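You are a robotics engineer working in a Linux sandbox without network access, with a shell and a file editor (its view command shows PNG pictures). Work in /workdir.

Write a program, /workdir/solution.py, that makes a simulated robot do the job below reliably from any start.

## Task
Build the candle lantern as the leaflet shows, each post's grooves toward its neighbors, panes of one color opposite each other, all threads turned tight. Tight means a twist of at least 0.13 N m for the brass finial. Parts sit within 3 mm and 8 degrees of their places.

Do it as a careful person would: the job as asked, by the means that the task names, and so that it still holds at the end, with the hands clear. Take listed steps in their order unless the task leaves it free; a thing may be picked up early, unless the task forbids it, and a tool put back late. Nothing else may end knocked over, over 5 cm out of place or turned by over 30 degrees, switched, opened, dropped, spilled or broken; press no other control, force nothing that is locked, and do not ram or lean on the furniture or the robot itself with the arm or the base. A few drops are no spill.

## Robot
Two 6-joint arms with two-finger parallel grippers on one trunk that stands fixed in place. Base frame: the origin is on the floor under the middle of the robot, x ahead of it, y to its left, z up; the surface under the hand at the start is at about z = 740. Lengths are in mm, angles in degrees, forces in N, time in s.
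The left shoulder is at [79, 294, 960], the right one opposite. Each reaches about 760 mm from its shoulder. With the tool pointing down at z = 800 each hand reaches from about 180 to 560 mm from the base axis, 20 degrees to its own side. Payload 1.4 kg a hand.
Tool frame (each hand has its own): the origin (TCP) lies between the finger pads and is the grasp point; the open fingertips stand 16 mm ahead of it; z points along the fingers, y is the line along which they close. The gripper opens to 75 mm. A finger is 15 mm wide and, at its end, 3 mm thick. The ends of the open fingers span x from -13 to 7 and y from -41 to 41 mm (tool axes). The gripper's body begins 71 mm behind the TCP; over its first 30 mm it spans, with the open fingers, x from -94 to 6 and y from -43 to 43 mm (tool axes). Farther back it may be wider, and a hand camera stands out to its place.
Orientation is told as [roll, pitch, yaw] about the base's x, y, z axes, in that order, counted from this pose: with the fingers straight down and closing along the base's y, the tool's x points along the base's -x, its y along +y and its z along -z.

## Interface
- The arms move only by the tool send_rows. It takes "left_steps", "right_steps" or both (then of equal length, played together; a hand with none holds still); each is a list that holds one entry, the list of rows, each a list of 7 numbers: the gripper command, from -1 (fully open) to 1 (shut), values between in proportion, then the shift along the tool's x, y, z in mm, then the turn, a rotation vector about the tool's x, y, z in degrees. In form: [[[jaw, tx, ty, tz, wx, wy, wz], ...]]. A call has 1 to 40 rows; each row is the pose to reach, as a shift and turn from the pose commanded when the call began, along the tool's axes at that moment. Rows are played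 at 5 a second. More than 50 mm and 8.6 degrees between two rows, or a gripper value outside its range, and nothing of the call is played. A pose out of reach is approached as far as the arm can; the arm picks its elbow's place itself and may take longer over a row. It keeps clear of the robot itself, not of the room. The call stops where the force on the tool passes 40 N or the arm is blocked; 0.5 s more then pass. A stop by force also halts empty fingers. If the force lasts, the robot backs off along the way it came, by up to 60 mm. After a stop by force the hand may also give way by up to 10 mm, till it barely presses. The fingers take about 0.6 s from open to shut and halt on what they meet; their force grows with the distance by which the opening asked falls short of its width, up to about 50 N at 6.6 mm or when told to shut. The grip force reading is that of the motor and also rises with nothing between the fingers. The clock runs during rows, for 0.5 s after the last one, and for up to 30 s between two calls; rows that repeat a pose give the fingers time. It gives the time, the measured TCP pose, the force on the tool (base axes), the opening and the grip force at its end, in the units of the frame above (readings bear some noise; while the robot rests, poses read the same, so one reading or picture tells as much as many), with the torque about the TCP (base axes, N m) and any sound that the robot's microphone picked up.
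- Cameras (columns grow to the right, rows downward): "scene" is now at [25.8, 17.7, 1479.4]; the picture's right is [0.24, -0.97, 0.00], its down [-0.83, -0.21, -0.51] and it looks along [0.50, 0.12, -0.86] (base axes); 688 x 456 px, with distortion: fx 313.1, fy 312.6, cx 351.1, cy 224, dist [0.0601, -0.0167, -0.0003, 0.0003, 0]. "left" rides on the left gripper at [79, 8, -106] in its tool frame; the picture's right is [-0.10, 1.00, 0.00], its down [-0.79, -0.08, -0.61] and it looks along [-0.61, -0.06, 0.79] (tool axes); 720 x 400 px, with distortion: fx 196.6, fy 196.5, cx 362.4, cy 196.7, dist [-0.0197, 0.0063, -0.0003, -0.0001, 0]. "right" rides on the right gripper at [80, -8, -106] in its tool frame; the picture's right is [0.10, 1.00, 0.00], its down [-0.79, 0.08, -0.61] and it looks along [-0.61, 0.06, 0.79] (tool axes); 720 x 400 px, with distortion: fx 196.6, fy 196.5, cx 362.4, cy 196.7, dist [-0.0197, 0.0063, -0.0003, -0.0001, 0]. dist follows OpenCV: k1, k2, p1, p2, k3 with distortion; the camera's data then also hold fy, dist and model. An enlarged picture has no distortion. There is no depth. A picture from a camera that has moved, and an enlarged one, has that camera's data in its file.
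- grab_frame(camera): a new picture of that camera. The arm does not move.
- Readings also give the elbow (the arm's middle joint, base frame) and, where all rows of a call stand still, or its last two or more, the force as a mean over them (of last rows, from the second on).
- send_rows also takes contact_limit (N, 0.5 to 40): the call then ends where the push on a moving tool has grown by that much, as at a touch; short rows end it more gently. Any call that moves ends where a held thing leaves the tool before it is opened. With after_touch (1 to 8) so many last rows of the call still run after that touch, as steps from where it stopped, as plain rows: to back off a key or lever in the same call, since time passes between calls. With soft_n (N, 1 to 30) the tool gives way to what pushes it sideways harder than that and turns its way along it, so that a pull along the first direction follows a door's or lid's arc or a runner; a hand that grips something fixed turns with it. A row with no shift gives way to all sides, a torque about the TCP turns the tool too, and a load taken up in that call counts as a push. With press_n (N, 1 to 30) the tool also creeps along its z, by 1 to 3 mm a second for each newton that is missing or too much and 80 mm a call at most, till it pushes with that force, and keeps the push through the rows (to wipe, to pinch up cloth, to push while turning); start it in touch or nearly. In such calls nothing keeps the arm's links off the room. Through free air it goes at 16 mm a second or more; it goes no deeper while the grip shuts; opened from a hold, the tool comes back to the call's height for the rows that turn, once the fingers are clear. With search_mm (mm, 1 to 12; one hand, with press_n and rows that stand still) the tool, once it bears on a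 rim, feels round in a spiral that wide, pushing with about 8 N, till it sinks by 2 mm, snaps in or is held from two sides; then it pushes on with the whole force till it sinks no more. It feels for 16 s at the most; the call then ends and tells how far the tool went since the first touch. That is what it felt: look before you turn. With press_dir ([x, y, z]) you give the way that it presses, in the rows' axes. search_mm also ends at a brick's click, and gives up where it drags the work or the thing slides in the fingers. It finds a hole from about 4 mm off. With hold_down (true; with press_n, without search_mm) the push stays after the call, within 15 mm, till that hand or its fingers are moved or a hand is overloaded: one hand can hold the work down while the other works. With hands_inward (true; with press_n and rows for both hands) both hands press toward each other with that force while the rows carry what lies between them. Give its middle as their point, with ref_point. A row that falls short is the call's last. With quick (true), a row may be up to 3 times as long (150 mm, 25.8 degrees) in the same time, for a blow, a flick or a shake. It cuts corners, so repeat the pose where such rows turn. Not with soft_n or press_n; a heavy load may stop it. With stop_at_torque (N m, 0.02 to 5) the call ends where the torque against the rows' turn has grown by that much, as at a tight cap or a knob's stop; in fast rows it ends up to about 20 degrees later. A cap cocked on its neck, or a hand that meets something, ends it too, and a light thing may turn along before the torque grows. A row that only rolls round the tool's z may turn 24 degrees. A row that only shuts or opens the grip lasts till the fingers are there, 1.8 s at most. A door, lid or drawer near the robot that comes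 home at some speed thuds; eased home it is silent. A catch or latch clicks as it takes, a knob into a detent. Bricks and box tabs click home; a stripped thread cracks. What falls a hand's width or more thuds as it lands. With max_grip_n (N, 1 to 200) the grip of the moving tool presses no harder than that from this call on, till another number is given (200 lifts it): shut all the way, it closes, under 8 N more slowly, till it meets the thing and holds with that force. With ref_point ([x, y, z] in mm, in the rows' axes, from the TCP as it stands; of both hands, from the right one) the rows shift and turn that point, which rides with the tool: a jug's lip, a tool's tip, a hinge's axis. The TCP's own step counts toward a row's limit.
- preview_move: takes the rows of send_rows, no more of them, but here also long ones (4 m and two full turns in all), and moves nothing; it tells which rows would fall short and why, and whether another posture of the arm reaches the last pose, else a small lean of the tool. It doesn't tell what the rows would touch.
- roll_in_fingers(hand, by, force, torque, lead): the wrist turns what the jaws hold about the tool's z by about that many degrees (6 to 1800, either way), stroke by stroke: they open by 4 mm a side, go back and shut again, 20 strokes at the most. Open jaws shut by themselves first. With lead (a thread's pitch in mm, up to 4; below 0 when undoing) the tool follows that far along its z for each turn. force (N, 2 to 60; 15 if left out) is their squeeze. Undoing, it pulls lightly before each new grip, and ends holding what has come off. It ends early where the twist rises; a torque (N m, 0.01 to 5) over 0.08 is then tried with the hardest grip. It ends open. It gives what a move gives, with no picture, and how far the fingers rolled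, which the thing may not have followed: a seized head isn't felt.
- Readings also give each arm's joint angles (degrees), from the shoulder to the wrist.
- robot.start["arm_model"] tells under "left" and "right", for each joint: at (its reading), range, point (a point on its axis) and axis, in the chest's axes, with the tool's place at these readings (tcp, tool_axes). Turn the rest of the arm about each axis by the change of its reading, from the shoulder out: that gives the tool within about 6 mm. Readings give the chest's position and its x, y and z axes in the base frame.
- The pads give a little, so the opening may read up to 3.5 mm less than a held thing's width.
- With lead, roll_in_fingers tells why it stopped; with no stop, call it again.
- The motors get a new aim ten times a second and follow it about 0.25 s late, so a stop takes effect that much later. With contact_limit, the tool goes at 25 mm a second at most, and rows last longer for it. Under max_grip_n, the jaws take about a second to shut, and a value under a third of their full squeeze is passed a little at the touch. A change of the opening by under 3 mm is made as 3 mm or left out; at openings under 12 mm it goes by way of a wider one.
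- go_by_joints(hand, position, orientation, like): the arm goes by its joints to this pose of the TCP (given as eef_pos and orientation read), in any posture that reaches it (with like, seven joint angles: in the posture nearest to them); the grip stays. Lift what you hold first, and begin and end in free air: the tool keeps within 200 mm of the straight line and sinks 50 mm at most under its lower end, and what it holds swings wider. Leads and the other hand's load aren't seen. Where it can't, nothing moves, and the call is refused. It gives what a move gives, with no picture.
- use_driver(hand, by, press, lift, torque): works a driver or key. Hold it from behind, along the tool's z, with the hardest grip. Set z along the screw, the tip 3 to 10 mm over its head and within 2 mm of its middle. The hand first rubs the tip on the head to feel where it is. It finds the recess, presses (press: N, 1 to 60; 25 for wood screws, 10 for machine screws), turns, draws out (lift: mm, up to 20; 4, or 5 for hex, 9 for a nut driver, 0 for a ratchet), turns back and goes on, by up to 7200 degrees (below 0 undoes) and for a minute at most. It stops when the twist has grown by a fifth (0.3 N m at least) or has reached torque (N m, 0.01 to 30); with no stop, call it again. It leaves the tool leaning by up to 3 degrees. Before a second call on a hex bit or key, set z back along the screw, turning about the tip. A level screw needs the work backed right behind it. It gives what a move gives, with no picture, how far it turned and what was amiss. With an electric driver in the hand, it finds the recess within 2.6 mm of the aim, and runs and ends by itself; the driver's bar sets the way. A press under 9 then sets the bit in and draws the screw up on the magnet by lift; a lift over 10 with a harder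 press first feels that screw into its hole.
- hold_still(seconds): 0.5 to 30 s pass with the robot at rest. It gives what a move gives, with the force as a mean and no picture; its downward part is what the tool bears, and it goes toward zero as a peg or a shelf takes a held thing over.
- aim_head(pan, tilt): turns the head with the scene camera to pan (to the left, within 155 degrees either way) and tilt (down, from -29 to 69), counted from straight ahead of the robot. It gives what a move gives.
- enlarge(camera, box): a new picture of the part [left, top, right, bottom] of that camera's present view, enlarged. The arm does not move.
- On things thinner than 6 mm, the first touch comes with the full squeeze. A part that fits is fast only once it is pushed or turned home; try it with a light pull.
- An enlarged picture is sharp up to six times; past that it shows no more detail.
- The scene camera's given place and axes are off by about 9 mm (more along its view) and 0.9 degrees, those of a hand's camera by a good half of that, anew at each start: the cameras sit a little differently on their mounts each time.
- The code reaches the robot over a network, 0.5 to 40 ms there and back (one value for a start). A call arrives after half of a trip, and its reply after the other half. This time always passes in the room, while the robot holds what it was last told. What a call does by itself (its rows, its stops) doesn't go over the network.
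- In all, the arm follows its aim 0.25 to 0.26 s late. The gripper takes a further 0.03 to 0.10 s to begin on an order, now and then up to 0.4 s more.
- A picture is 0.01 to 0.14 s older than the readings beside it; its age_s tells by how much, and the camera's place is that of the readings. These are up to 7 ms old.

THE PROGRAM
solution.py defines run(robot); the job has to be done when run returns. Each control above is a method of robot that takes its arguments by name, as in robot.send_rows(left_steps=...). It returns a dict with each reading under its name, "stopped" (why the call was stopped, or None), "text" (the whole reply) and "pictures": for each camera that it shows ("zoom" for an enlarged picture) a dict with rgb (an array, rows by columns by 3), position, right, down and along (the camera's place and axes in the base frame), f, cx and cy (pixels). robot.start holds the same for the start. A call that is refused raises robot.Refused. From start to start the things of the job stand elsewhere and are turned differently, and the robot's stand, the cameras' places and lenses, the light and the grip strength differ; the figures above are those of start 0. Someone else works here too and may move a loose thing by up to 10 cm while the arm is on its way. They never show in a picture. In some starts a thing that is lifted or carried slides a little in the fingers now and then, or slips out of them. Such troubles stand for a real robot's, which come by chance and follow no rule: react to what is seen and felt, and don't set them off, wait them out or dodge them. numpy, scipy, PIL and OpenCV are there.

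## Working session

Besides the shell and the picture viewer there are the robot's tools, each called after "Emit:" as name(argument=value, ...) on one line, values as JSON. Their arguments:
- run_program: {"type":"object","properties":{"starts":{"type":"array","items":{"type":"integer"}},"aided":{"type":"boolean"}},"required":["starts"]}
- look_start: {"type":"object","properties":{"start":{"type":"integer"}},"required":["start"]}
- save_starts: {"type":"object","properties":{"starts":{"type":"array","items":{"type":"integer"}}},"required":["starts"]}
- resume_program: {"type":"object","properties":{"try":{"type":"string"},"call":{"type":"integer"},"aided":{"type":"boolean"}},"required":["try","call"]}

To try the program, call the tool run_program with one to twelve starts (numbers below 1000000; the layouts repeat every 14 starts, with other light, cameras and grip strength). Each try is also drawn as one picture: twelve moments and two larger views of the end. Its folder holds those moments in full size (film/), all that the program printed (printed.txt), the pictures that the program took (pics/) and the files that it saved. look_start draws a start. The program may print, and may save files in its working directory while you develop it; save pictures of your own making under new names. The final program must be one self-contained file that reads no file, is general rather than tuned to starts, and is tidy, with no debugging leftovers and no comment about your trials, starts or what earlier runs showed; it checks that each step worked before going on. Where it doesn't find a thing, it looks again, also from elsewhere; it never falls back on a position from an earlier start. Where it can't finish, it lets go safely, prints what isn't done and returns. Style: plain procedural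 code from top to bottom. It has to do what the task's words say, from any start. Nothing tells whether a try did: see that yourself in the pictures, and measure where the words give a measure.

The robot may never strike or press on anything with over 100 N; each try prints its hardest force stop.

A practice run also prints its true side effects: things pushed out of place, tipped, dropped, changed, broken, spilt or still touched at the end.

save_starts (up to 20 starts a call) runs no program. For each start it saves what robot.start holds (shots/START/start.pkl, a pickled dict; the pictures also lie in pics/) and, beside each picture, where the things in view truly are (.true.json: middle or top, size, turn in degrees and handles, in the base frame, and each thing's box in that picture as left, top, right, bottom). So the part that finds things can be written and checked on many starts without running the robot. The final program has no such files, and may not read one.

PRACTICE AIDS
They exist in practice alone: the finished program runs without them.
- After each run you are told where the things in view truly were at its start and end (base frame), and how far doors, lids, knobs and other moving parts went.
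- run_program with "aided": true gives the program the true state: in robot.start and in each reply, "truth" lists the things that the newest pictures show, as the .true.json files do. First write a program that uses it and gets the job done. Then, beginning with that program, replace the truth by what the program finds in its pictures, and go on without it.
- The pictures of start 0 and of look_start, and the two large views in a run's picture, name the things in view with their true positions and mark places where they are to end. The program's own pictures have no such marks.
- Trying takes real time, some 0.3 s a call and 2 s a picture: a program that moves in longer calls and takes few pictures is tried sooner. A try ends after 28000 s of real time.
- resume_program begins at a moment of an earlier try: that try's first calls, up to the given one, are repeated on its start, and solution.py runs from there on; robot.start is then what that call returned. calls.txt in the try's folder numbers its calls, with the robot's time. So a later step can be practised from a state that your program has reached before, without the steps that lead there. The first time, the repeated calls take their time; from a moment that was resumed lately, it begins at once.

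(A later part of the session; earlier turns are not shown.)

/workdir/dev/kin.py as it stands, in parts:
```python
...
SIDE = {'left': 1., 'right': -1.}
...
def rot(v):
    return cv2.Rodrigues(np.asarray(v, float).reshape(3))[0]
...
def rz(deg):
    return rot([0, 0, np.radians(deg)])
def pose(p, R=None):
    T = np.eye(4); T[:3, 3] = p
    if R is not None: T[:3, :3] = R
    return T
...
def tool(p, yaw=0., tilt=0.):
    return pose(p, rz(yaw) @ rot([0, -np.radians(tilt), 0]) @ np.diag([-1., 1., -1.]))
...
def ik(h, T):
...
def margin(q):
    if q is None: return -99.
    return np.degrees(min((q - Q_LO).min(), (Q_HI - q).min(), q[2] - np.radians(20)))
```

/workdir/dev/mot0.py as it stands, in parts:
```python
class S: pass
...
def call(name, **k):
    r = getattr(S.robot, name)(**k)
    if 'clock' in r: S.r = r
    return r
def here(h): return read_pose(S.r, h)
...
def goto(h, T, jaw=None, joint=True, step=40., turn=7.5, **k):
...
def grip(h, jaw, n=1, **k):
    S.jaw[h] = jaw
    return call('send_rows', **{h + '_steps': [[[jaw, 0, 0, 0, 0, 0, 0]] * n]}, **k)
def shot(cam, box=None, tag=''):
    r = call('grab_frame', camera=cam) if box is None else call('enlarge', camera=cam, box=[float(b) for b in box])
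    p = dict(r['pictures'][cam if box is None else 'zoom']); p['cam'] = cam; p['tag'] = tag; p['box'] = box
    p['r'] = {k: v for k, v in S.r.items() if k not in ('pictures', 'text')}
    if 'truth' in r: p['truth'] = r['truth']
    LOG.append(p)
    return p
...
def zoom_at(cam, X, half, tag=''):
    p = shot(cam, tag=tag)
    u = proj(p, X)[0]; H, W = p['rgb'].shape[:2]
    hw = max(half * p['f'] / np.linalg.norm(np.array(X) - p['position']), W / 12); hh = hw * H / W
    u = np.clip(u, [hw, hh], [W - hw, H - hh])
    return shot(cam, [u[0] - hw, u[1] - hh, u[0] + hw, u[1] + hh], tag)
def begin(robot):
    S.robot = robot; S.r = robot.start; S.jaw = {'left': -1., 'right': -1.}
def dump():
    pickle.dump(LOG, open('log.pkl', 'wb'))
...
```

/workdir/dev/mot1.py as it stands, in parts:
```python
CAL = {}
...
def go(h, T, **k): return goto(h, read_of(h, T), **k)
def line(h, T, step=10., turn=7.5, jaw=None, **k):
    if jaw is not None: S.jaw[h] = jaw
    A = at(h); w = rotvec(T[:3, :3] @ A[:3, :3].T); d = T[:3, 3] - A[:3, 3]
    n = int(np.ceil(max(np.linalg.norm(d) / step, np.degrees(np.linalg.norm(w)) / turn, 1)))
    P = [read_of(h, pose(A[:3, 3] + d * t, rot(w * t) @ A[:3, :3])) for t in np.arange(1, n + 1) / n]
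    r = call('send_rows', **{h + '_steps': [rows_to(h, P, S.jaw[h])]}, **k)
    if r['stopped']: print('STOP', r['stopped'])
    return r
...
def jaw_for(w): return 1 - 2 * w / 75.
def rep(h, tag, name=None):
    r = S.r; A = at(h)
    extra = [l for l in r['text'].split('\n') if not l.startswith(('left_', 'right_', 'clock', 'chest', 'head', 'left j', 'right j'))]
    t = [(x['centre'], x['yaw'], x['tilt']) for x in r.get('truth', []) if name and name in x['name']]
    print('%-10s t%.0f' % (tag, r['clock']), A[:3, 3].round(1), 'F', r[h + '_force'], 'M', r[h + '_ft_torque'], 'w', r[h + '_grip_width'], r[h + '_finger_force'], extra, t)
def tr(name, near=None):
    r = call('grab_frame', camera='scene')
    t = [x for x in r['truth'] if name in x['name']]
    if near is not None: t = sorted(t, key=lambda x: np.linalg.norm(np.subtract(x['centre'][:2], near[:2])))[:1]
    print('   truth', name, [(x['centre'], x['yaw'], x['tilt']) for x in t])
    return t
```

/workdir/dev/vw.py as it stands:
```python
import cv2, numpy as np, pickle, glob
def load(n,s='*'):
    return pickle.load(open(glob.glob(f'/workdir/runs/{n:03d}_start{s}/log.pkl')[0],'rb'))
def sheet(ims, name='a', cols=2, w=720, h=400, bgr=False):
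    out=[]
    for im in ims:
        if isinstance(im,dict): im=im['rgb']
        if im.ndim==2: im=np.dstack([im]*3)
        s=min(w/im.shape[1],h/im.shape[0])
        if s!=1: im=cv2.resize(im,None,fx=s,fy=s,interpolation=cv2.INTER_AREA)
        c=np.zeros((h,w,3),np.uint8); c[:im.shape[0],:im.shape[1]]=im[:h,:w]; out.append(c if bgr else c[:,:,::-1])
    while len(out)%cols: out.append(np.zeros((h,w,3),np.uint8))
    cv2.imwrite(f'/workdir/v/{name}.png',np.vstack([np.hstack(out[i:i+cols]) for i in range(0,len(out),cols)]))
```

View /workdir/v/a.png

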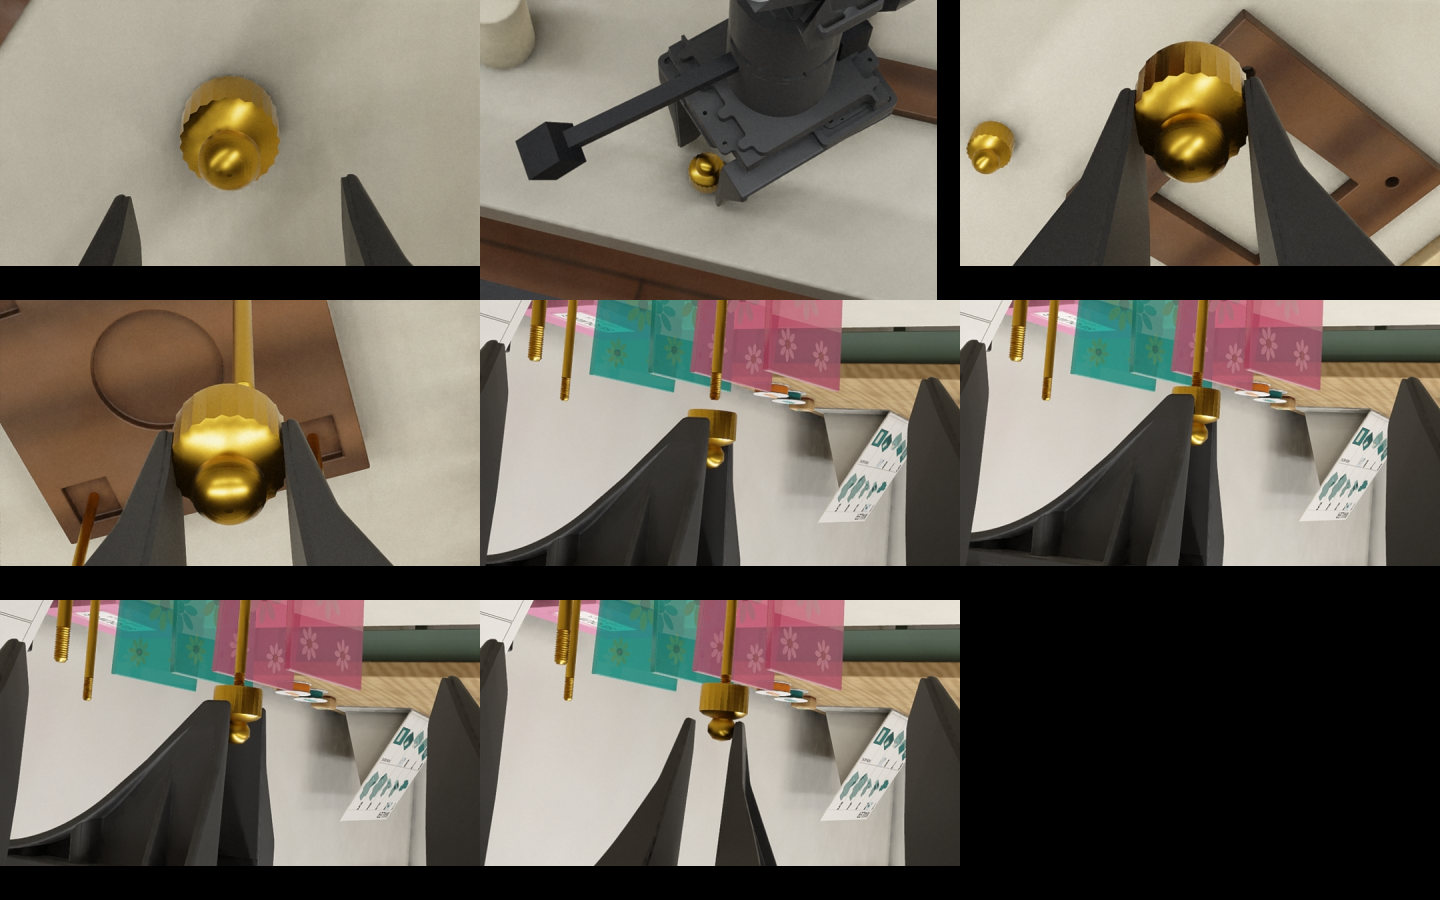

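```bash
cd /workdir/dev; cat > e4.py <<'E'
def run(robot):
    begin(robot); np.set_printoptions(suppress=True, precision=1, linewidth=200)
    h = 'left'
    goto('right', tool([200, -560, 1050], -40, 30))
    T = tool([400, 130, 990], 10, 20)
    goto(h, T)
    C = here(h)
    def err():
        A = here(h); return np.r_[A[:3, 3] - C[:3, 3]].round(1)
    def mv(D, n=1, hold=0):
        nonlocal C
        rows = [[-1, *(C[:3, :3].T @ D * (i + 1) / n), 0, 0, 0] for i in range(n)]
        rows += [rows[-1]] * hold
        call('send_rows', left_steps=[rows]); C = pose(D) @ C
    def poll(tag, n=6):
        out = [err()]
        for i in range(n):
            call('send_rows', left_steps=[[[-1, 0, 0, 0, 0, 0, 0]]]); out.append(err())
        print(tag, *out, S.r['left_force'])
    poll('first')
    for D in ([30, 0, 0], [-30, 0, 0], [0, 30, 0], [0, -30, 0], [0, 0, -30], [0, 0, 30], [2, 0, 0], [0, 2, 0], [0, 0, -2], [-.5, 0, 0], [0, -.5, 0]):
        mv(np.array(D, float), 3); poll(str(D))
    out = []
    for i in range(20):
        mv(np.array([0, 0, -1.5])); out.append(err())
    print('steps', *out)
    out = []
    for i in range(12):
        call('hold_still', seconds=1); out.append(err())
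    print('hold', *out)
E
cat kin.py mot0.py mot1.py e4.py > ../solution.py
```

```text
(no output)
```

Emit:
run_program(starts=[3,8])

```text
start 3: the program ran to its end; ended at 100 s after 117 calls; force stops 0; side effects: none; picture: runs/007_start3/film.png
truly, at the start (base frame, mm): lantern base middle [509.0, 213.0, 820.0], turned -77.0 degrees; grooved post middle [548.0, 8.0, 814.0], turned -88.0 degrees; grooved post middle [550.0, -42.0, 814.0], turned -88.0 degrees; grooved post middle [552.0, -92.0, 814.0], turned -88.0 degrees; grooved post middle [554.0, -142.0, 814.0], turned -88.0 degrees; candle cup middle [292.0, 303.0, 749.0], turned -80.0 degrees; pillar candle middle [336.0, 212.0, 774.0], turned 8.0 degrees; pink pane middle [466.0, 407.0, 808.0], turned -79.0 degrees; teal pane middle [554.0, 424.0, 808.0], turned -79.0 degrees; pink pane middle [515.0, 416.0, 808.0], turned -79.0 degrees; teal pane middle [603.0, 434.0, 808.0], turned -79.0 degrees; top frame middle [415.0, -46.0, 745.0], turned -90.0 degrees; brass finial middle [297.0, -108.0, 752.0], turned 146.0 degrees; brass finial middle [622.0, -32.0, 752.0], turned 122.0 degrees; brass finial middle [280.0, 67.0, 752.0], turned -166.0 degrees; brass finial middle [459.0, -191.0, 752.0], turned -170.0 degrees
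truly, at the end (base frame, mm): lantern base middle [509.0, 213.0, 820.0], turned -77.0 degrees; grooved post middle [548.0, 8.0, 814.0], turned -88.0 degrees; grooved post middle [550.0, -42.0, 814.0], turned -88.0 degrees; grooved post middle [552.0, -92.0, 814.0], turned -88.0 degrees; grooved post middle [554.0, -142.0, 814.0], turned -88.0 degrees; candle cup middle [292.0, 303.0, 749.0], turned -80.0 degrees; pillar candle middle [336.0, 212.0, 774.0], turned 8.0 degrees; pink pane middle [466.0, 407.0, 808.0], turned -79.0 degrees; teal pane middle [554.0, 424.0, 808.0], turned -79.0 degrees; pink pane middle [515.0, 416.0, 808.0], turned -79.0 degrees; teal pane middle [603.0, 434.0, 808.0], turned -79.0 degrees; top frame middle [415.0, -46.0, 745.0], turned -90.0 degrees; brass finial middle [297.0, -108.0, 752.0], turned 146.0 degrees; brass finial middle [622.0, -32.0, 752.0], turned 122.0 degrees; brass finial middle [280.0, 67.0, 752.0], turned -166.0 degrees; brass finial middle [459.0, -191.0, 752.0], turned -170.0 degrees
first [0. 0. 0.] [-0.4 -0.2 -0.4] [-0.4 -0.2 -0.4] [-0.4 -0.2 -0.5] [-0.4 -0.2 -0.5] [-0.5 -0.2 -0.5] [-0.5 -0.2 -0.5] [0.6, 0.3, 0.7]
[30, 0, 0] [-0.1  0.2 -0.7] [ 0.3  0.1 -0.5] [ 0.3  0.1 -0.5] [ 0.3  0.1 -0.5] [ 0.3  0.1 -0.5] [ 0.4  0.1 -0.5] [ 0.4  0.1 -0.4] [-0.6, 0.4, -0.8]
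[-30, 0, 0] [-0.8  0.  -1.8] [-0.8  0.  -1.9] [-0.8  0.  -1.9] [-0.9  0.  -1.9] [-0.9  0.  -1.9] [-0.9  0.  -1.9] [-0.9  0.  -1.9] [0.9, -0.3, 0.3]
[0, 30, 0] [-0.9  0.  -0.5] [-1.2  0.5 -1.3] [-1.3  0.5 -1.3] [-1.3  0.5 -1.3] [-1.3  0.5 -1.3] [-1.3  0.5 -1.3] [-1.3  0.5 -1.3] [0.7, 0.1, 0.2]
[0, -30, 0] [-0.6 -0.8  0.1] [-0.6 -0.9  0.2] [-0.6 -0.9  0.2] [-0.6 -0.9  0.2] [-0.6 -0.9  0.2] [-0.6 -1.   0.2] [-0.6 -1.   0.2] [-0.5, 0.4, -0.1]
[0, 0, -30] [-0.4 -0.5  0.2] [-0.5 -0.5  0.2] [-0.5 -0.5  0.2] [-0.5 -0.5  0.1] [-0.5 -0.4  0.1] [-0.6 -0.4  0.1] [-0.6 -0.4  0.1] [0.8, 0.8, 0.5]
[0, 0, 30] [-0.1 -0.4 -0.4] [ 0.1 -0.3 -0.2] [ 0.1 -0.3 -0.2] [ 0.2 -0.3 -0.2] [ 0.2 -0.3 -0.2] [ 0.2 -0.3 -0.2] [ 0.2 -0.3 -0.2] [0.0, -0.5, 0.1]
[2, 0, 0] [-0.5 -1.1  0. ] [-0.5 -1.1  0.1] [-0.4 -1.1  0.1] [-0.4 -1.1  0.1] [-0.4 -1.1  0.1] [-0.4 -1.1  0.1] [-0.4 -1.1  0.1] [-0.4, -0.2, -0.5]
[0, 2, 0] [-0.6 -0.5 -0.4] [-0.6 -0.4 -0.5] [-0.6 -0.4 -0.5] [-0.7 -0.4 -0.5] [-0.7 -0.4 -0.5] [-0.7 -0.4 -0.5] [-0.7 -0.3 -0.5] [-0.3, -0.4, 0.0]
[0, 0, -2] [-1.  -0.7  0.1] [-1.1 -0.7  0.1] [-1.1 -0.7  0. ] [-1.1 -0.7  0. ] [-1.1 -0.7  0. ] [-1.1 -0.7  0. ] [-1.1 -0.7  0. ] [-0.7, -0.4, 0.6]
[-0.5, 0, 0] [-0.6 -0.7 -0.1] [-0.6 -0.7 -0.1] [-0.6 -0.6 -0.1] [-0.6 -0.6 -0.1] [-0.6 -0.6 -0.1] [-0.6 -0.6 -0.1] [-0.6 -0.6 -0.1] [-0.4, -0.6, 0.3]
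[0, -0.5, 0] [-1.1 -0.2 -0.7] [-1.1 -0.2 -0.7] [-1.1 -0.2 -0.7] [-1.1 -0.2 -0.7] [-1.1 -0.2 -0.7] [-1.1 -0.2 -0.7] [-1.1 -0.1 -0.7] [0.2, 0.2, -0.6]
steps [-0.6 -0.3 -0.3] [-0.7  0.  -0.6] [-0.9  0.  -0.1] [-1.  -0.4 -0.2] [-0.3  0.2 -0.6] [-1.1 -0.4 -0.1] [-0.5 -0.3 -0.4] [-1.2 -0.6  0.3] [-0.7 -0.5  0. ] [-1.1 -0.5 -1. ] [-0.6 -0.4 -0.4] [-0.6  0.2 -0.4] [-0.6 -0.1 -0.6] [-0.8 -0.3 -0.2] [-0.6  0.1  0.5] [-0.1 -0.1  0.1] [-0.5 -0.7  0.5] [-0.2 -0.3  0.5] [-0.6 -0.1 -0.7] [-1.1 -0.3  0.2]
hold [-1.  -0.1  0. ] [-1.   0.   0.1] [-1.   0.   0.1] [-1.   0.   0.1] [-1.   0.   0.1] [-1.   0.   0.1] [-1.   0.   0.1] [-1.   0.   0.1] [-1.   0.   0.1] [-1.   0.   0.1] [-1.   0.   0.1] [-1.   0.   0.1]

start 8: the program ran to its end; ended at 103 s after 117 calls; force stops 0; side effects: none; picture: runs/007_start8/film.png
truly, at the start (base frame, mm): lantern base middle [452.0, -3.0, 820.0], turned 28.0 degrees; grooved post middle [484.0, -216.0, 814.0], turned -135.0 degrees; grooved post middle [449.0, -251.0, 814.0], turned -135.0 degrees; grooved post middle [414.0, -286.0, 814.0], turned -135.0 degrees; grooved post middle [378.0, -322.0, 814.0], turned -135.0 degrees; candle cup middle [527.0, 169.0, 749.0], turned -65.0 degrees; pillar candle middle [589.0, 97.0, 774.0], turned -176.0 degrees; pink pane middle [676.0, 180.0, 808.0], turned -137.0 degrees; teal pane middle [737.0, 114.0, 808.0], turned -137.0 degrees; pink pane middle [710.0, 143.0, 808.0], turned -137.0 degrees; teal pane middle [771.0, 77.0, 808.0], turned -137.0 degrees; top frame middle [630.0, -103.0, 745.0], turned -137.0 degrees; brass finial middle [549.0, -263.0, 752.0], turned -54.0 degrees; brass finial middle [309.0, -297.0, 752.0], turned 71.0 degrees; brass finial middle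 [354.0, -241.0, 752.0], turned -80.0 degrees; brass finial middle [367.0, -88.0, 752.0], turned 34.0 degrees
truly, at the end (base frame, mm): lantern base middle [452.0, -3.0, 820.0], turned 28.0 degrees; grooved post middle [484.0, -216.0, 814.0], turned -135.0 degrees; grooved post middle [449.0, -251.0, 814.0], turned -135.0 degrees; grooved post middle [414.0, -286.0, 814.0], turned -135.0 degrees; grooved post middle [378.0, -322.0, 814.0], turned -135.0 degrees; candle cup middle [527.0, 169.0, 749.0], turned -65.0 degrees; pillar candle middle [589.0, 97.0, 774.0], turned -176.0 degrees; teal pane middle [737.0, 114.0, 808.0], turned -137.0 degrees; pink pane middle [710.0, 143.0, 808.0], turned -137.0 degrees; teal pane middle [771.0, 77.0, 808.0], turned -137.0 degrees; top frame middle [630.0, -103.0, 745.0], turned -137.0 degrees; brass finial middle [549.0, -263.0, 752.0], turned -54.0 degrees; brass finial middle [309.0, -297.0, 752.0], turned 71.0 degrees; brass finial middle [354.0, -241.0, 752.0], turned -80.0 degrees; brass finial middle [367.0, -88.0, 752.0], turned 34.0 degrees; pane holder middle [724.0, 129.0, 754.0], turned -137.0 degrees
first [0. 0. 0.] [ 0.   0.  -0.1] [ 0.1  0.  -0.1] [ 0.1  0.  -0.1] [ 0.1 -0.1 -0.1] [ 0.1 -0.1 -0.1] [ 0.1 -0.1 -0.1] [-0.3, 0.9, 0.7]
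[30, 0, 0] [0.3 0.4 0.4] [0.3 0.4 0.3] [0.3 0.4 0.4] [0.4 0.4 0.4] [0.4 0.3 0.4] [0.4 0.3 0.4] [0.4 0.3 0.4] [-0.7, -0.9, 0.0]
[-30, 0, 0] [ 0.2  0.9 -0.1] [ 0.2  0.9 -0.2] [ 0.2  0.9 -0.2] [ 0.2  0.9 -0.2] [ 0.2  0.9 -0.2] [ 0.1  0.9 -0.2] [ 0.1  0.9 -0.2] [0.7, 0.1, 0.4]
[0, 30, 0] [ 0.1  0.5 -0.6] [ 0.2  0.5 -0.6] [ 0.2  0.5 -0.6] [ 0.2  0.5 -0.6] [ 0.2  0.5 -0.5] [ 0.2  0.5 -0.5] [ 0.2  0.5 -0.5] [0.3, 0.4, 0.6]
[0, -30, 0] [0.6 0.2 0.4] [0.6 0.1 0.6] [0.6 0.1 0.6] [0.6 0.  0.6] [0.6 0.  0.6] [0.6 0.  0.6] [0.6 0.  0.6] [0.2, 0.1, 0.0]
[0, 0, -30] [0.4 0.2 0.5] [-0.1  0.5  0. ] [-0.1  0.5  0. ] [-0.1  0.5  0. ] [-0.1  0.5  0. ] [-0.2  0.5  0. ] [-0.2  0.5  0. ] [-0.6, -0.1, -0.3]
[0, 0, 30] [ 0.4 -0.3 -0.6] [ 0.4 -0.3  0.2] [ 0.4 -0.3  0.2] [ 0.5 -0.3  0.3] [ 0.5 -0.3  0.3] [ 0.5 -0.4  0.3] [ 0.5 -0.4  0.3] [-0.7, 0.1, -0.1]
[2, 0, 0] [ 0.4 -0.6  0.5] [ 0.4 -0.7  0.5] [ 0.5 -0.7  0.5] [ 0.5 -0.7  0.5] [ 0.5 -0.7  0.5] [ 0.5 -0.7  0.6] [ 0.5 -0.7  0.6] [-1.2, 0.8, -0.4]
[0, 2, 0] [ 0.6 -1.1  0. ] [ 0.6 -1.1 -0.1] [ 0.6 -1.1 -0.1] [ 0.6 -1.1 -0.1] [ 0.6 -1.1 -0.1] [ 0.6 -1.1 -0.1] [ 0.6 -1.  -0.1] [0.5, -0.4, -0.2]
[0, 0, -2] [ 0.3 -0.4  0.7] [ 0.3 -0.3  0.7] [ 0.3 -0.3  0.7] [ 0.3 -0.3  0.7] [ 0.3 -0.3  0.7] [ 0.3 -0.3  0.7] [ 0.3 -0.3  0.7] [0.2, -0.3, -0.1]
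[-0.5, 0, 0] [ 0.4  0.4 -0.7] [ 0.4  0.4 -0.7] [ 0.4  0.4 -0.7] [ 0.4  0.4 -0.7] [ 0.4  0.4 -0.7] [ 0.4  0.4 -0.7] [ 0.4  0.5 -0.7] [0.1, -0.8, -0.3]
[0, -0.5, 0] [ 0.2  0.6 -0.4] [ 0.2  0.6 -0.4] [ 0.2  0.6 -0.4] [ 0.2  0.6 -0.4] [ 0.2  0.6 -0.3] [ 0.2  0.6 -0.3] [ 0.2  0.6 -0.3] [0.6, 0.1, 0.3]
steps [ 0.7 -0.2  0.9] [ 0.  -0.2  0.6] [ 0.5 -0.3  0.7] [ 0.1 -0.4  0.2] [0.2 0.1 0. ] [0.9 0.  0.5] [ 0.2 -0.1  0.3] [-0.4  0.6  0.1] [0.1 0.4 0.4] [0.5 0.4 1. ] [0.1 0.  0.5] [-0.4  0.6  0.4] [-0.2  0.3  0.6] [0.3 0.3 1.1] [0.2 0.2 0.9] [ 0.5 -0.2  1.1] [ 0.1 -0.3  1.1] [ 0.7 -0.4  1.3] [0.2 0.  0.4] [ 0.7 -0.2  1.5]
hold [ 0.7 -0.2  1.4] [ 0.6 -0.1  1.4] [ 0.7 -0.2  1. ] [ 0.7 -0.2  1. ] [ 0.7 -0.2  0.9] [ 0.7 -0.2  0.9] [ 0.7 -0.2  0.9] [ 0.7 -0.2  0.8] [ 0.7 -0.2  0.8] [ 0.7 -0.2  0.8] [ 0.7 -0.2  0.8] [ 0.7 -0.2  0.7]
```

```bash
cd /workdir/dev
cat > e5.py <<'E'
def run(robot):
    begin(robot); np.set_printoptions(suppress=True)
    CAL['left'] = np.array([-0.56, 0.16, -0.27, 1.04, -1.13, -1.87, .79, .36, -3.49]); CAL['right'] = np.array([-.24, .3, .24, -.51, -.21, -.26, -2.06, .7, 2.26])
    h = 'left'
    go('right', tool([300, -250, 1000], 60, 30))
    X = np.array([449, 250.5, 0]); yaw = -32 + 90
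    go(h, tool(X + [0, 0, 940], yaw, 5), jaw=jaw_for(30))
    line(h, tool(X + [0, 0, 845], yaw, 5), step=20); rep(h, 'down')
    grip(h, 1, 2); rep(h, 'grip'); tr('base')
    line(h, tool(X + [-10, -110, 846], yaw, 5), step=8); rep(h, 'drag'); tr('base')
    line(h, tool(X + [-10, -110, 846], yaw - 20, 5), turn=3); rep(h, 'turn'); tr('base')
    line(h, tool(X + [-10, -110, 866], yaw - 20, 5), step=5); rep(h, 'lift'); tr('base')
    call('hold_still', seconds=2); print(S.r['left_mean force'])
    zoom_at('scene', X + [40, -110, 800], 150, 'lift')
    line(h, tool(X + [-10, -110, 845], yaw - 20, 5), step=5); rep(h, 'put'); tr('base')
    grip(h, jaw_for(30), 2); line(h, tool(X + [-10, -110, 950], yaw - 20, 5), step=20)
    # stiffness: shut fingertips on the table
    Y = np.array([380, 330, 0])
    go(h, tool(Y + [0, 0, 950], 0, 10), jaw=1); line(h, tool(Y + [0, 0, 765], 0, 10), step=20)
    zoom_at('scene', Y + [0, 0, 800], 150, 'fingers')
    C = here(h)
    for i in range(12):
        call('send_rows', left_steps=[[[1, *(C[:3, :3].T @ [0, 0, -1.5]), 0, 0, 0]]]); rep(h, 'cmd%.1f' % (765 - 1.5 * (i + 1)))
    for i in range(3):
        call('hold_still', seconds=2); rep(h, 'hold'); print(S.r['left_mean force'])
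    call('send_rows', left_steps=[[[1, *(C[:3, :3].T @ [0, 0, 18]), 0, 0, 0]]]); rep(h, 'back')
    line(h, tool(Y + [0, 0, 745], 0, 10), step=2, contact_limit=3); rep(h, 'touch')
    call('send_rows', left_steps=[[[1, *(C[:3, :3].T @ [0, 0, 10]), 0, 0, 0]]]); rep(h, 'up10')
    line(h, tool(Y + [0, 0, 900], 0, 10), step=20)
    dump()
E
cat kin.py mot0.py mot1.py e5.py > ../solution.py
```

```text
(no output)
```

Emit:
run_program(starts=[3], aided=true)

```text
start 3: the program ran to its end; ended at 47 s after 41 calls; force stops 0; side effects: none; picture: runs/008_start3/film.png
truly, at the start (base frame, mm): lantern base middle [509.0, 213.0, 820.0], turned -77.0 degrees; grooved post middle [548.0, 8.0, 814.0], turned -88.0 degrees; grooved post middle [550.0, -42.0, 814.0], turned -88.0 degrees; grooved post middle [552.0, -92.0, 814.0], turned -88.0 degrees; grooved post middle [554.0, -142.0, 814.0], turned -88.0 degrees; candle cup middle [292.0, 303.0, 749.0], turned -80.0 degrees; pillar candle middle [336.0, 212.0, 774.0], turned 8.0 degrees; pink pane middle [466.0, 407.0, 808.0], turned -79.0 degrees; teal pane middle [554.0, 424.0, 808.0], turned -79.0 degrees; pink pane middle [515.0, 416.0, 808.0], turned -79.0 degrees; teal pane middle [603.0, 434.0, 808.0], turned -79.0 degrees; top frame middle [415.0, -46.0, 745.0], turned -90.0 degrees; brass finial middle [297.0, -108.0, 752.0], turned 146.0 degrees; brass finial middle [622.0, -32.0, 752.0], turned 122.0 degrees; brass finial middle [280.0, 67.0, 752.0], turned -166.0 degrees; brass finial middle [459.0, -191.0, 752.0], turned -170.0 degrees
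truly, at the end (base frame, mm): lantern base middle [515.0, 140.0, 820.0], turned -43.0 degrees; grooved post middle [548.0, 8.0, 814.0], turned -88.0 degrees; grooved post middle [550.0, -42.0, 814.0], turned -88.0 degrees; grooved post middle [552.0, -92.0, 814.0], turned -88.0 degrees; grooved post middle [554.0, -142.0, 814.0], turned -88.0 degrees; candle cup middle [292.0, 303.0, 749.0], turned -80.0 degrees; pillar candle middle [336.0, 212.0, 774.0], turned 8.0 degrees; pink pane middle [466.0, 407.0, 808.0], turned -79.0 degrees; teal pane middle [554.0, 424.0, 808.0], turned -79.0 degrees; pink pane middle [515.0, 416.0, 808.0], turned -79.0 degrees; teal pane middle [603.0, 434.0, 808.0], turned -79.0 degrees; top frame middle [415.0, -46.0, 745.0], turned -90.0 degrees; brass finial middle [297.0, -108.0, 752.0], turned 146.0 degrees; brass finial middle [622.0, -32.0, 752.0], turned 122.0 degrees; brass finial middle [280.0, 67.0, 752.0], turned -166.0 degrees; brass finial middle [459.0, -191.0, 752.0], turned -170.0 degrees
[429.1 144.9 847. ] F [-5.2, 2.8, 8.9] M [-0.26, -0.46, 0.06] w 4.6 56.7 [] []
   truth base [([501.0, 150.0, 821.0], -42.0, 1)]
lift       t14 [453.3 134.5 860.6] F [1.1, -0.6, -3.2] M [0.01, 0.29, 0.03] w 4.2 56.9 [] []
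   truth base [([527.0, 137.0, 836.0], -43.0, 3)]
[0.91, -0.12, -3.61]
put        t18 [442.6 139.2 847.3] F [0.0, -1.4, -1.0] M [0.23, 0.13, 0.0] w 4.2 56.8 [] []
   truth base [([515.0, 141.0, 820.0], -43.0, 0)]
cmd763.5   t26 [379.3 329.2 764.3] F [-1.2, -0.1, 1.3] M [-0.01, 0.03, 0.0] w 0.0 39.6 [] []
cmd762.0   t27 [379.2 329.4 762.8] F [-0.8, 0.4, -0.1] M [0.02, 0.02, 0.01] w 0.0 39.9 [] []
cmd760.5   t28 [379.5 329.6 761. ] F [-0.6, 0.3, 0.0] M [0.04, -0.01, 0.0] w 0.0 40.3 [] []
cmd759.0   t28 [379.7 329.6 759.6] F [0.1, 0.5, 0.2] M [-0.03, -0.01, 0.03] w 0.0 40.3 [] []
cmd757.5   t29 [379.6 329.7 758.2] F [-0.6, -0.4, -0.3] M [0.03, 0.02, 0.02] w 0.0 40.3 [] []
cmd756.0   t30 [379.8 329.6 757. ] F [1.3, 0.2, 0.5] M [0.01, 0.01, 0.0] w 0.0 40.2 [] []
cmd754.5   t30 [380.  329.6 755.2] F [-0.6, -1.3, -0.1] M [0.03, 0.0, 0.02] w 0.0 40.1 [] []
cmd753.0   t31 [380.  329.8 753.4] F [0.0, -0.1, 0.9] M [-0.02, 0.03, 0.04] w 0.0 39.6 [] []
cmd751.5   t32 [380.  329.8 753. ] F [-0.6, -0.8, 4.4] M [-0.01, 0.05, -0.02] w 0.0 40.4 [] []
cmd750.0   t33 [379.6 330.  752.7] F [-1.5, 0.3, 9.4] M [0.05, 0.06, -0.03] w 0.0 40.3 [] []
cmd748.5   t33 [379.5 330.  752.4] F [-1.0, 0.0, 12.6] M [0.0, 0.04, -0.03] w 0.0 40.0 [] []
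cmd747.0   t34 [379.5 330.1 752. ] F [-1.2, 0.2, 16.6] M [0.01, 0.04, 0.01] w 0.0 40.1 [] []
hold       t37 [379.5 330.1 752. ] F [-1.5, -0.5, 16.6] M [0.02, 0.1, 0.02] w 0.0 40.1 [] []
[-1.55, -0.43, 16.83]
hold       t39 [379.5 330.1 752. ] F [-1.1, -0.7, 16.1] M [0.0, 0.09, -0.03] w 0.0 40.1 [] []
[-1.46, -0.49, 16.73]
hold       t42 [379.5 330.1 752. ] F [-1.2, 0.3, 16.4] M [-0.02, 0.08, 0.01] w 0.0 40.4 [] []
[-1.28, -0.74, 16.98]
back       t42 [378.6 329.8 763.8] F [0.6, -0.5, -1.3] M [0.03, -0.02, 0.03] w 0.0 40.1 [] []
STOP stopped in row 8 (left hand): the force on the tool changed by as much as was asked; the commanded pose now lies on the row's line, as far along as the tool got
touch      t44 [380.3 329.9 753.4] F [0.3, -0.6, 0.8] M [-0.04, 0.05, 0.0] w 0.0 40.0 ["stopped in row 8 (left hand): the force on the tool changed by as much as was asked; the commanded pose now lies on the row's line, as far along as the tool got"] []
up10       t45 [380.2 329.8 762.3] F [0.2, 0.2, -0.4] M [0.0, 0.0, 0.0] w 0.0 40.3 [] []
```

```bash
cd /workdir/dev; head -7 ../runs/008_start3/printed.txt | cut -c1-200
python3 -c "
from vw import *
L=[p for p in load(8) if p['box']]
sheet(L,'a',w=688,h=452)
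"
```

```text
down       t6 [449.  250.9 845.6] F [0.3, 0.1, 0.7] M [-0.01, 0.03, 0.0] w 30.0 0.2 [] []
grip       t7 [447.3 251.8 845.6] F [0.4, -0.7, 0.6] M [-0.02, 0.05, -0.02] w 4.2 57.1 [] []
   truth base [([510.0, 213.0, 820.0], -77.0, 0)]
drag       t11 [429.7 144.1 848.5] F [-0.9, 3.8, 5.8] M [-0.43, -0.28, -0.06] w 4.6 57.2 [] []
   truth base [([502.0, 149.0, 822.0], -42.0, 2)]
turn       t13 [429.1 144.9 847. ] F [-5.2, 2.8, 8.9] M [-0.26, -0.46, 0.06] w 4.6 56.7 [] []
   truth base [([501.0, 150.0, 821.0], -42.0, 1)]
```

View /workdir/v/a.png

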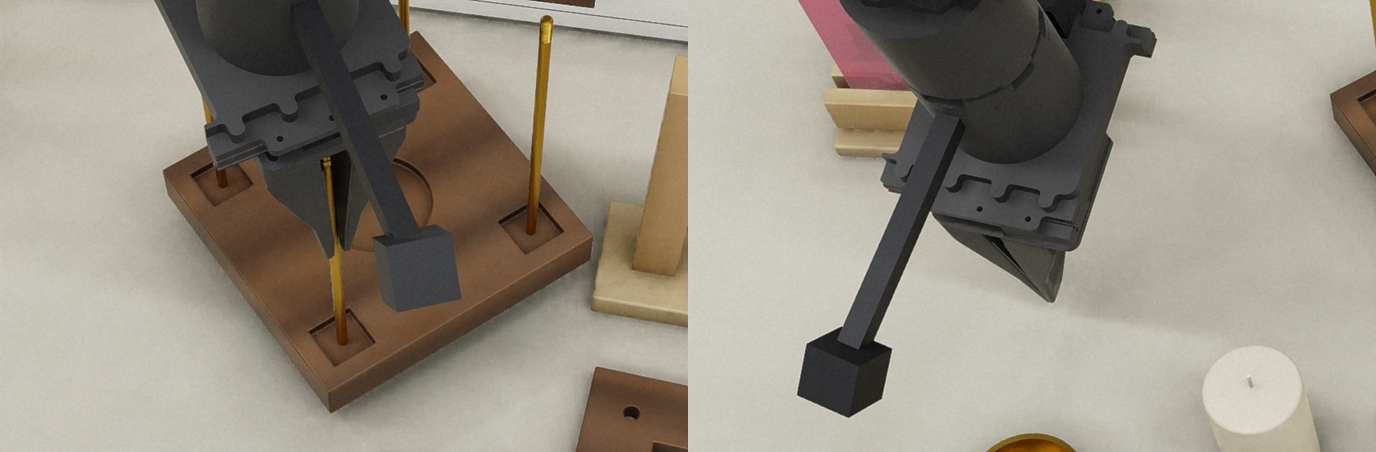

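```bash
cd /workdir/dev; cat > t5.py <<'E'
from kin import *
import json
for s in range(14):
    tr=json.load(open(f'../shots/{s}/pics/000_scene.true.json'))['things']
    P=sorted([t for t in tr if t['name'].endswith('pane')],key=lambda t:-np.hypot(t['centre'][0]-60,t['centre'][1]-300))
    for t in P[:2]:
        c=np.array(t['centre']); res=[]
        for h in SIDE:
          for lean in (0,5,10,15):
            for yaw in (t['yaw'],t['yaw']+180):
                d=rz(yaw)[:,0]
                for off in (0,-30,30):
                    ok=[]
                    for tilt in range(-20,100,5):
                        for sg in (1,-1):
                            T=tool(np.r_[c[:2],0]+d*off+[0,0,860],yaw,tilt); T[:3,:3]=rot(d*np.radians(lean*sg))@T[:3,:3]
                            if min(margin(ik(h,T)),margin(ik(h,pose([0,0,25])@T)))>1: ok.append(tilt); break
                    if ok: res.append((h[0],'lean',lean,'yaw',round(yaw),'off',off,'tilt',ok[0],ok[-1]))
            if any(r[0]==h[0] for r in res): break
        print(s,c[:2],'; '.join(' '.join(map(str,r)) for r in res if r[6]==0 or not any(q[6]==0 for q in res)))
E
python3 t5.py
```

```text
0 [482. 456.] l lean 0 yaw -53 off 0 tilt -15 80; l lean 0 yaw 127 off 0 tilt -20 25
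0 [442. 427.] l lean 0 yaw -53 off 0 tilt -20 80; l lean 0 yaw 127 off 0 tilt -20 25
1 [572. 451.] l lean 10 yaw -77 off 0 tilt -20 35; l lean 10 yaw 103 off 0 tilt -15 50
1 [524. 440.] l lean 0 yaw -77 off 0 tilt -20 25; l lean 0 yaw 103 off 0 tilt -20 50
2 [419. 333.] l lean 0 yaw -86 off 0 tilt -20 50; l lean 0 yaw 94 off 0 tilt -20 55; r lean 0 yaw 94 off 0 tilt 80 95
2 [369. 330.] l lean 0 yaw -86 off 0 tilt -20 45; l lean 0 yaw 94 off 0 tilt -20 50; r lean 0 yaw 94 off 0 tilt 65 95
3 [603. 434.] l lean 15 yaw -79 off 0 tilt -20 30; l lean 15 yaw 101 off 0 tilt -10 45
3 [554. 424.] l lean 0 yaw -79 off -30 tilt -20 -15
4 [608. 431.] l lean 5 yaw 89 off 30 tilt 60 85
4 [558. 432.] l lean 0 yaw -91 off 0 tilt -20 -5; l lean 0 yaw 89 off 0 tilt 20 80
5 [536. 410.] l lean 0 yaw 65 off 0 tilt 5 90
5 [490. 431.] l lean 0 yaw 65 off 0 tilt -5 90
6 [474. 496.] l lean 0 yaw -58 off 0 tilt -20 65; l lean 0 yaw 122 off 0 tilt -20 35
6 [432. 469.] l lean 0 yaw -58 off 0 tilt -20 65; l lean 0 yaw 122 off 0 tilt -20 45
7 [512. 352.] l lean 0 yaw -104 off 0 tilt -20 20; l lean 0 yaw 76 off 0 tilt -10 85
7 [463. 363.] l lean 0 yaw -104 off 0 tilt -20 20; l lean 0 yaw 76 off 0 tilt -20 85
8 [771.  77.] 
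8 [737. 114.] r lean 0 yaw 43 off -30 tilt 85 95
9 [584. 421.] l lean 0 yaw 89 off 0 tilt 55 65
9 [534. 422.] l lean 0 yaw -91 off 0 tilt -20 10; l lean 0 yaw 89 off 0 tilt 0 80
10 [512. 509.] l lean 0 yaw -70 off 0 tilt -20 10; l lean 0 yaw 110 off 0 tilt 0 40
10 [466. 492.] l lean 0 yaw -70 off 0 tilt -20 40; l lean 0 yaw 110 off 0 tilt -20 60
11 [494. 273.] l lean 0 yaw -86 off 0 tilt -20 65; l lean 0 yaw 94 off 0 tilt -20 40; r lean 0 yaw 94 off 0 tilt 85 95
11 [444. 270.] l lean 0 yaw -86 off 0 tilt -20 65; l lean 0 yaw 94 off 0 tilt -20 40; r lean 0 yaw 94 off 0 tilt 65 95
12 [492. 388.] l lean 0 yaw -89 off 0 tilt -20 35; l lean 0 yaw 91 off 0 tilt -20 70
12 [442. 387.] l lean 0 yaw -89 off 0 tilt -20 35; l lean 0 yaw 91 off 0 tilt -20 70
13 [492. 279.] l lean 0 yaw -95 off 0 tilt -20 50; l lean 0 yaw 85 off 0 tilt -20 55; r lean 0 yaw 85 off 0 tilt 75 95
13 [442. 283.] l lean 0 yaw -95 off 0 tilt -20 50; l lean 0 yaw 85 off 0 tilt -20 55; r lean 0 yaw 85 off 0 tilt 65 95
```

```bash
cd /workdir/dev; cat > e6.py <<'E'
def run(robot):
    begin(robot); np.set_printoptions(suppress=True)
    CAL['left'] = np.array([-0.56, 0.16, -0.27, 1.04, -1.13, -1.87, .79, .36, -3.49]); CAL['right'] = np.array([-.24, .3, .24, -.51, -.21, -.26, -2.06, .7, 2.26])
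    h = 'left'
    go('right', tool([300, -250, 1000], 60, 30))
    d = rz(11)[:, 0]; e = rz(11)[:, 1]; c = np.array([534.5, 420.3, 0])
    for k, (p, y, t) in enumerate(((c + [-60, -20, 990], 60, 10), (c + [-30, 60, 960], -70, 10), (c - d * 130 + [0, 0, 950], 10, 20))):
        go(h, tool(p, y, t)); shot(h, [200, 0, 520, 178], 'rack')
    go(h, tool([250, 560, 1000], 40, 20)); zoom_at('scene', c + [0, 0, 790], 170, 'rack')
    P = c - d * 102
    go(h, tool(P + [0, 0, 900], 11, 50), jaw=1); line(h, tool(P - 15 * d + [0, 0, 756], 11, 50), step=20); rep(h, 'low')
    line(h, tool(P + 15 * d + [0, 0, 756], 11, 50), step=2, contact_limit=14); rep(h, 'push'); tr('pane')
    line(h, tool(P - 20 * d + [0, 0, 756], 11, 50)); line(h, tool(P - 20 * d + [0, 0, 950], 11, 50), step=20)
    h = 'right'; P = np.array([522, -117, 0]); d = np.array([1., 0, 0])
    go(h, tool(P - 30 * d + [0, 0, 950], 0, 50), jaw=1); line(h, tool(P - 30 * d + [0, 0, 756], 0, 50), step=20); rep(h, 'low')
    line(h, tool(P + 3 * d + [0, 0, 756], 0, 50), step=2, contact_limit=14); rep(h, 'push'); tr('grooved')
    line(h, tool(P - 30 * d + [0, 0, 756], 0, 50)); line(h, tool(P - 30 * d + [0, 0, 950], 0, 50), step=20)
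    dump()
E
cat kin.py mot0.py mot1.py e6.py > ../solution.py
```

```text
(no output)
```

Emit:
run_program(starts=[3], aided=true)

```text
start 3: the program crashed; ended at 5 s after 3 calls; force stops 0; side effects: none; picture: runs/009_start3/film.png
truly, at the start (base frame, mm): lantern base middle [509.0, 213.0, 820.0], turned -77.0 degrees; grooved post middle [548.0, 8.0, 814.0], turned -88.0 degrees; grooved post middle [550.0, -42.0, 814.0], turned -88.0 degrees; grooved post middle [552.0, -92.0, 814.0], turned -88.0 degrees; grooved post middle [554.0, -142.0, 814.0], turned -88.0 degrees; candle cup middle [292.0, 303.0, 749.0], turned -80.0 degrees; pillar candle middle [336.0, 212.0, 774.0], turned 8.0 degrees; pink pane middle [466.0, 407.0, 808.0], turned -79.0 degrees; teal pane middle [554.0, 424.0, 808.0], turned -79.0 degrees; pink pane middle [515.0, 416.0, 808.0], turned -79.0 degrees; teal pane middle [603.0, 434.0, 808.0], turned -79.0 degrees; top frame middle [415.0, -46.0, 745.0], turned -90.0 degrees; brass finial middle [297.0, -108.0, 752.0], turned 146.0 degrees; brass finial middle [622.0, -32.0, 752.0], turned 122.0 degrees; brass finial middle [280.0, 67.0, 752.0], turned -166.0 degrees; brass finial middle [459.0, -191.0, 752.0], turned -170.0 degrees
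truly, at the end (base frame, mm): lantern base middle [509.0, 213.0, 820.0], turned -77.0 degrees; grooved post middle [548.0, 8.0, 814.0], turned -88.0 degrees; grooved post middle [550.0, -42.0, 814.0], turned -88.0 degrees; grooved post middle [552.0, -92.0, 814.0], turned -88.0 degrees; grooved post middle [554.0, -142.0, 814.0], turned -88.0 degrees; candle cup middle [292.0, 303.0, 749.0], turned -80.0 degrees; pillar candle middle [336.0, 212.0, 774.0], turned 8.0 degrees; pink pane middle [466.0, 407.0, 808.0], turned -79.0 degrees; teal pane middle [554.0, 424.0, 808.0], turned -79.0 degrees; pink pane middle [515.0, 416.0, 808.0], turned -79.0 degrees; teal pane middle [603.0, 434.0, 808.0], turned -79.0 degrees; top frame middle [415.0, -46.0, 745.0], turned -90.0 degrees; brass finial middle [297.0, -108.0, 752.0], turned 146.0 degrees; brass finial middle [622.0, -32.0, 752.0], turned 122.0 degrees; brass finial middle [280.0, 67.0, 752.0], turned -166.0 degrees; brass finial middle [459.0, -191.0, 752.0], turned -170.0 degrees
Traceback (most recent call last):
  File "solution.py", line 165, in run
    go(h, tool(p, y, t)); shot(h, [200, 0, 520, 178], 'rack')
    ~~^^^^^^^^^^^^^^^^^^
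  File "solution.py", line 131, in go
    def go(h, T, **k): return goto(h, read_of(h, T), **k)
                              ~~~~^^^^^^^^^^^^^^^^^^^^^^^
  File "solution.py", line 79, in goto
    A = here(h); q0 = ik(h, A); q1 = ik(h, T)
                                     ~~^^^^^^
  File "solution.py", line 44, in ik
    s = SIDE[h]; x, z = T[:3, 0], T[:3, 2]
                        ~^^^^^^^
TypeError: 'NoneType' object is not subscriptable
```

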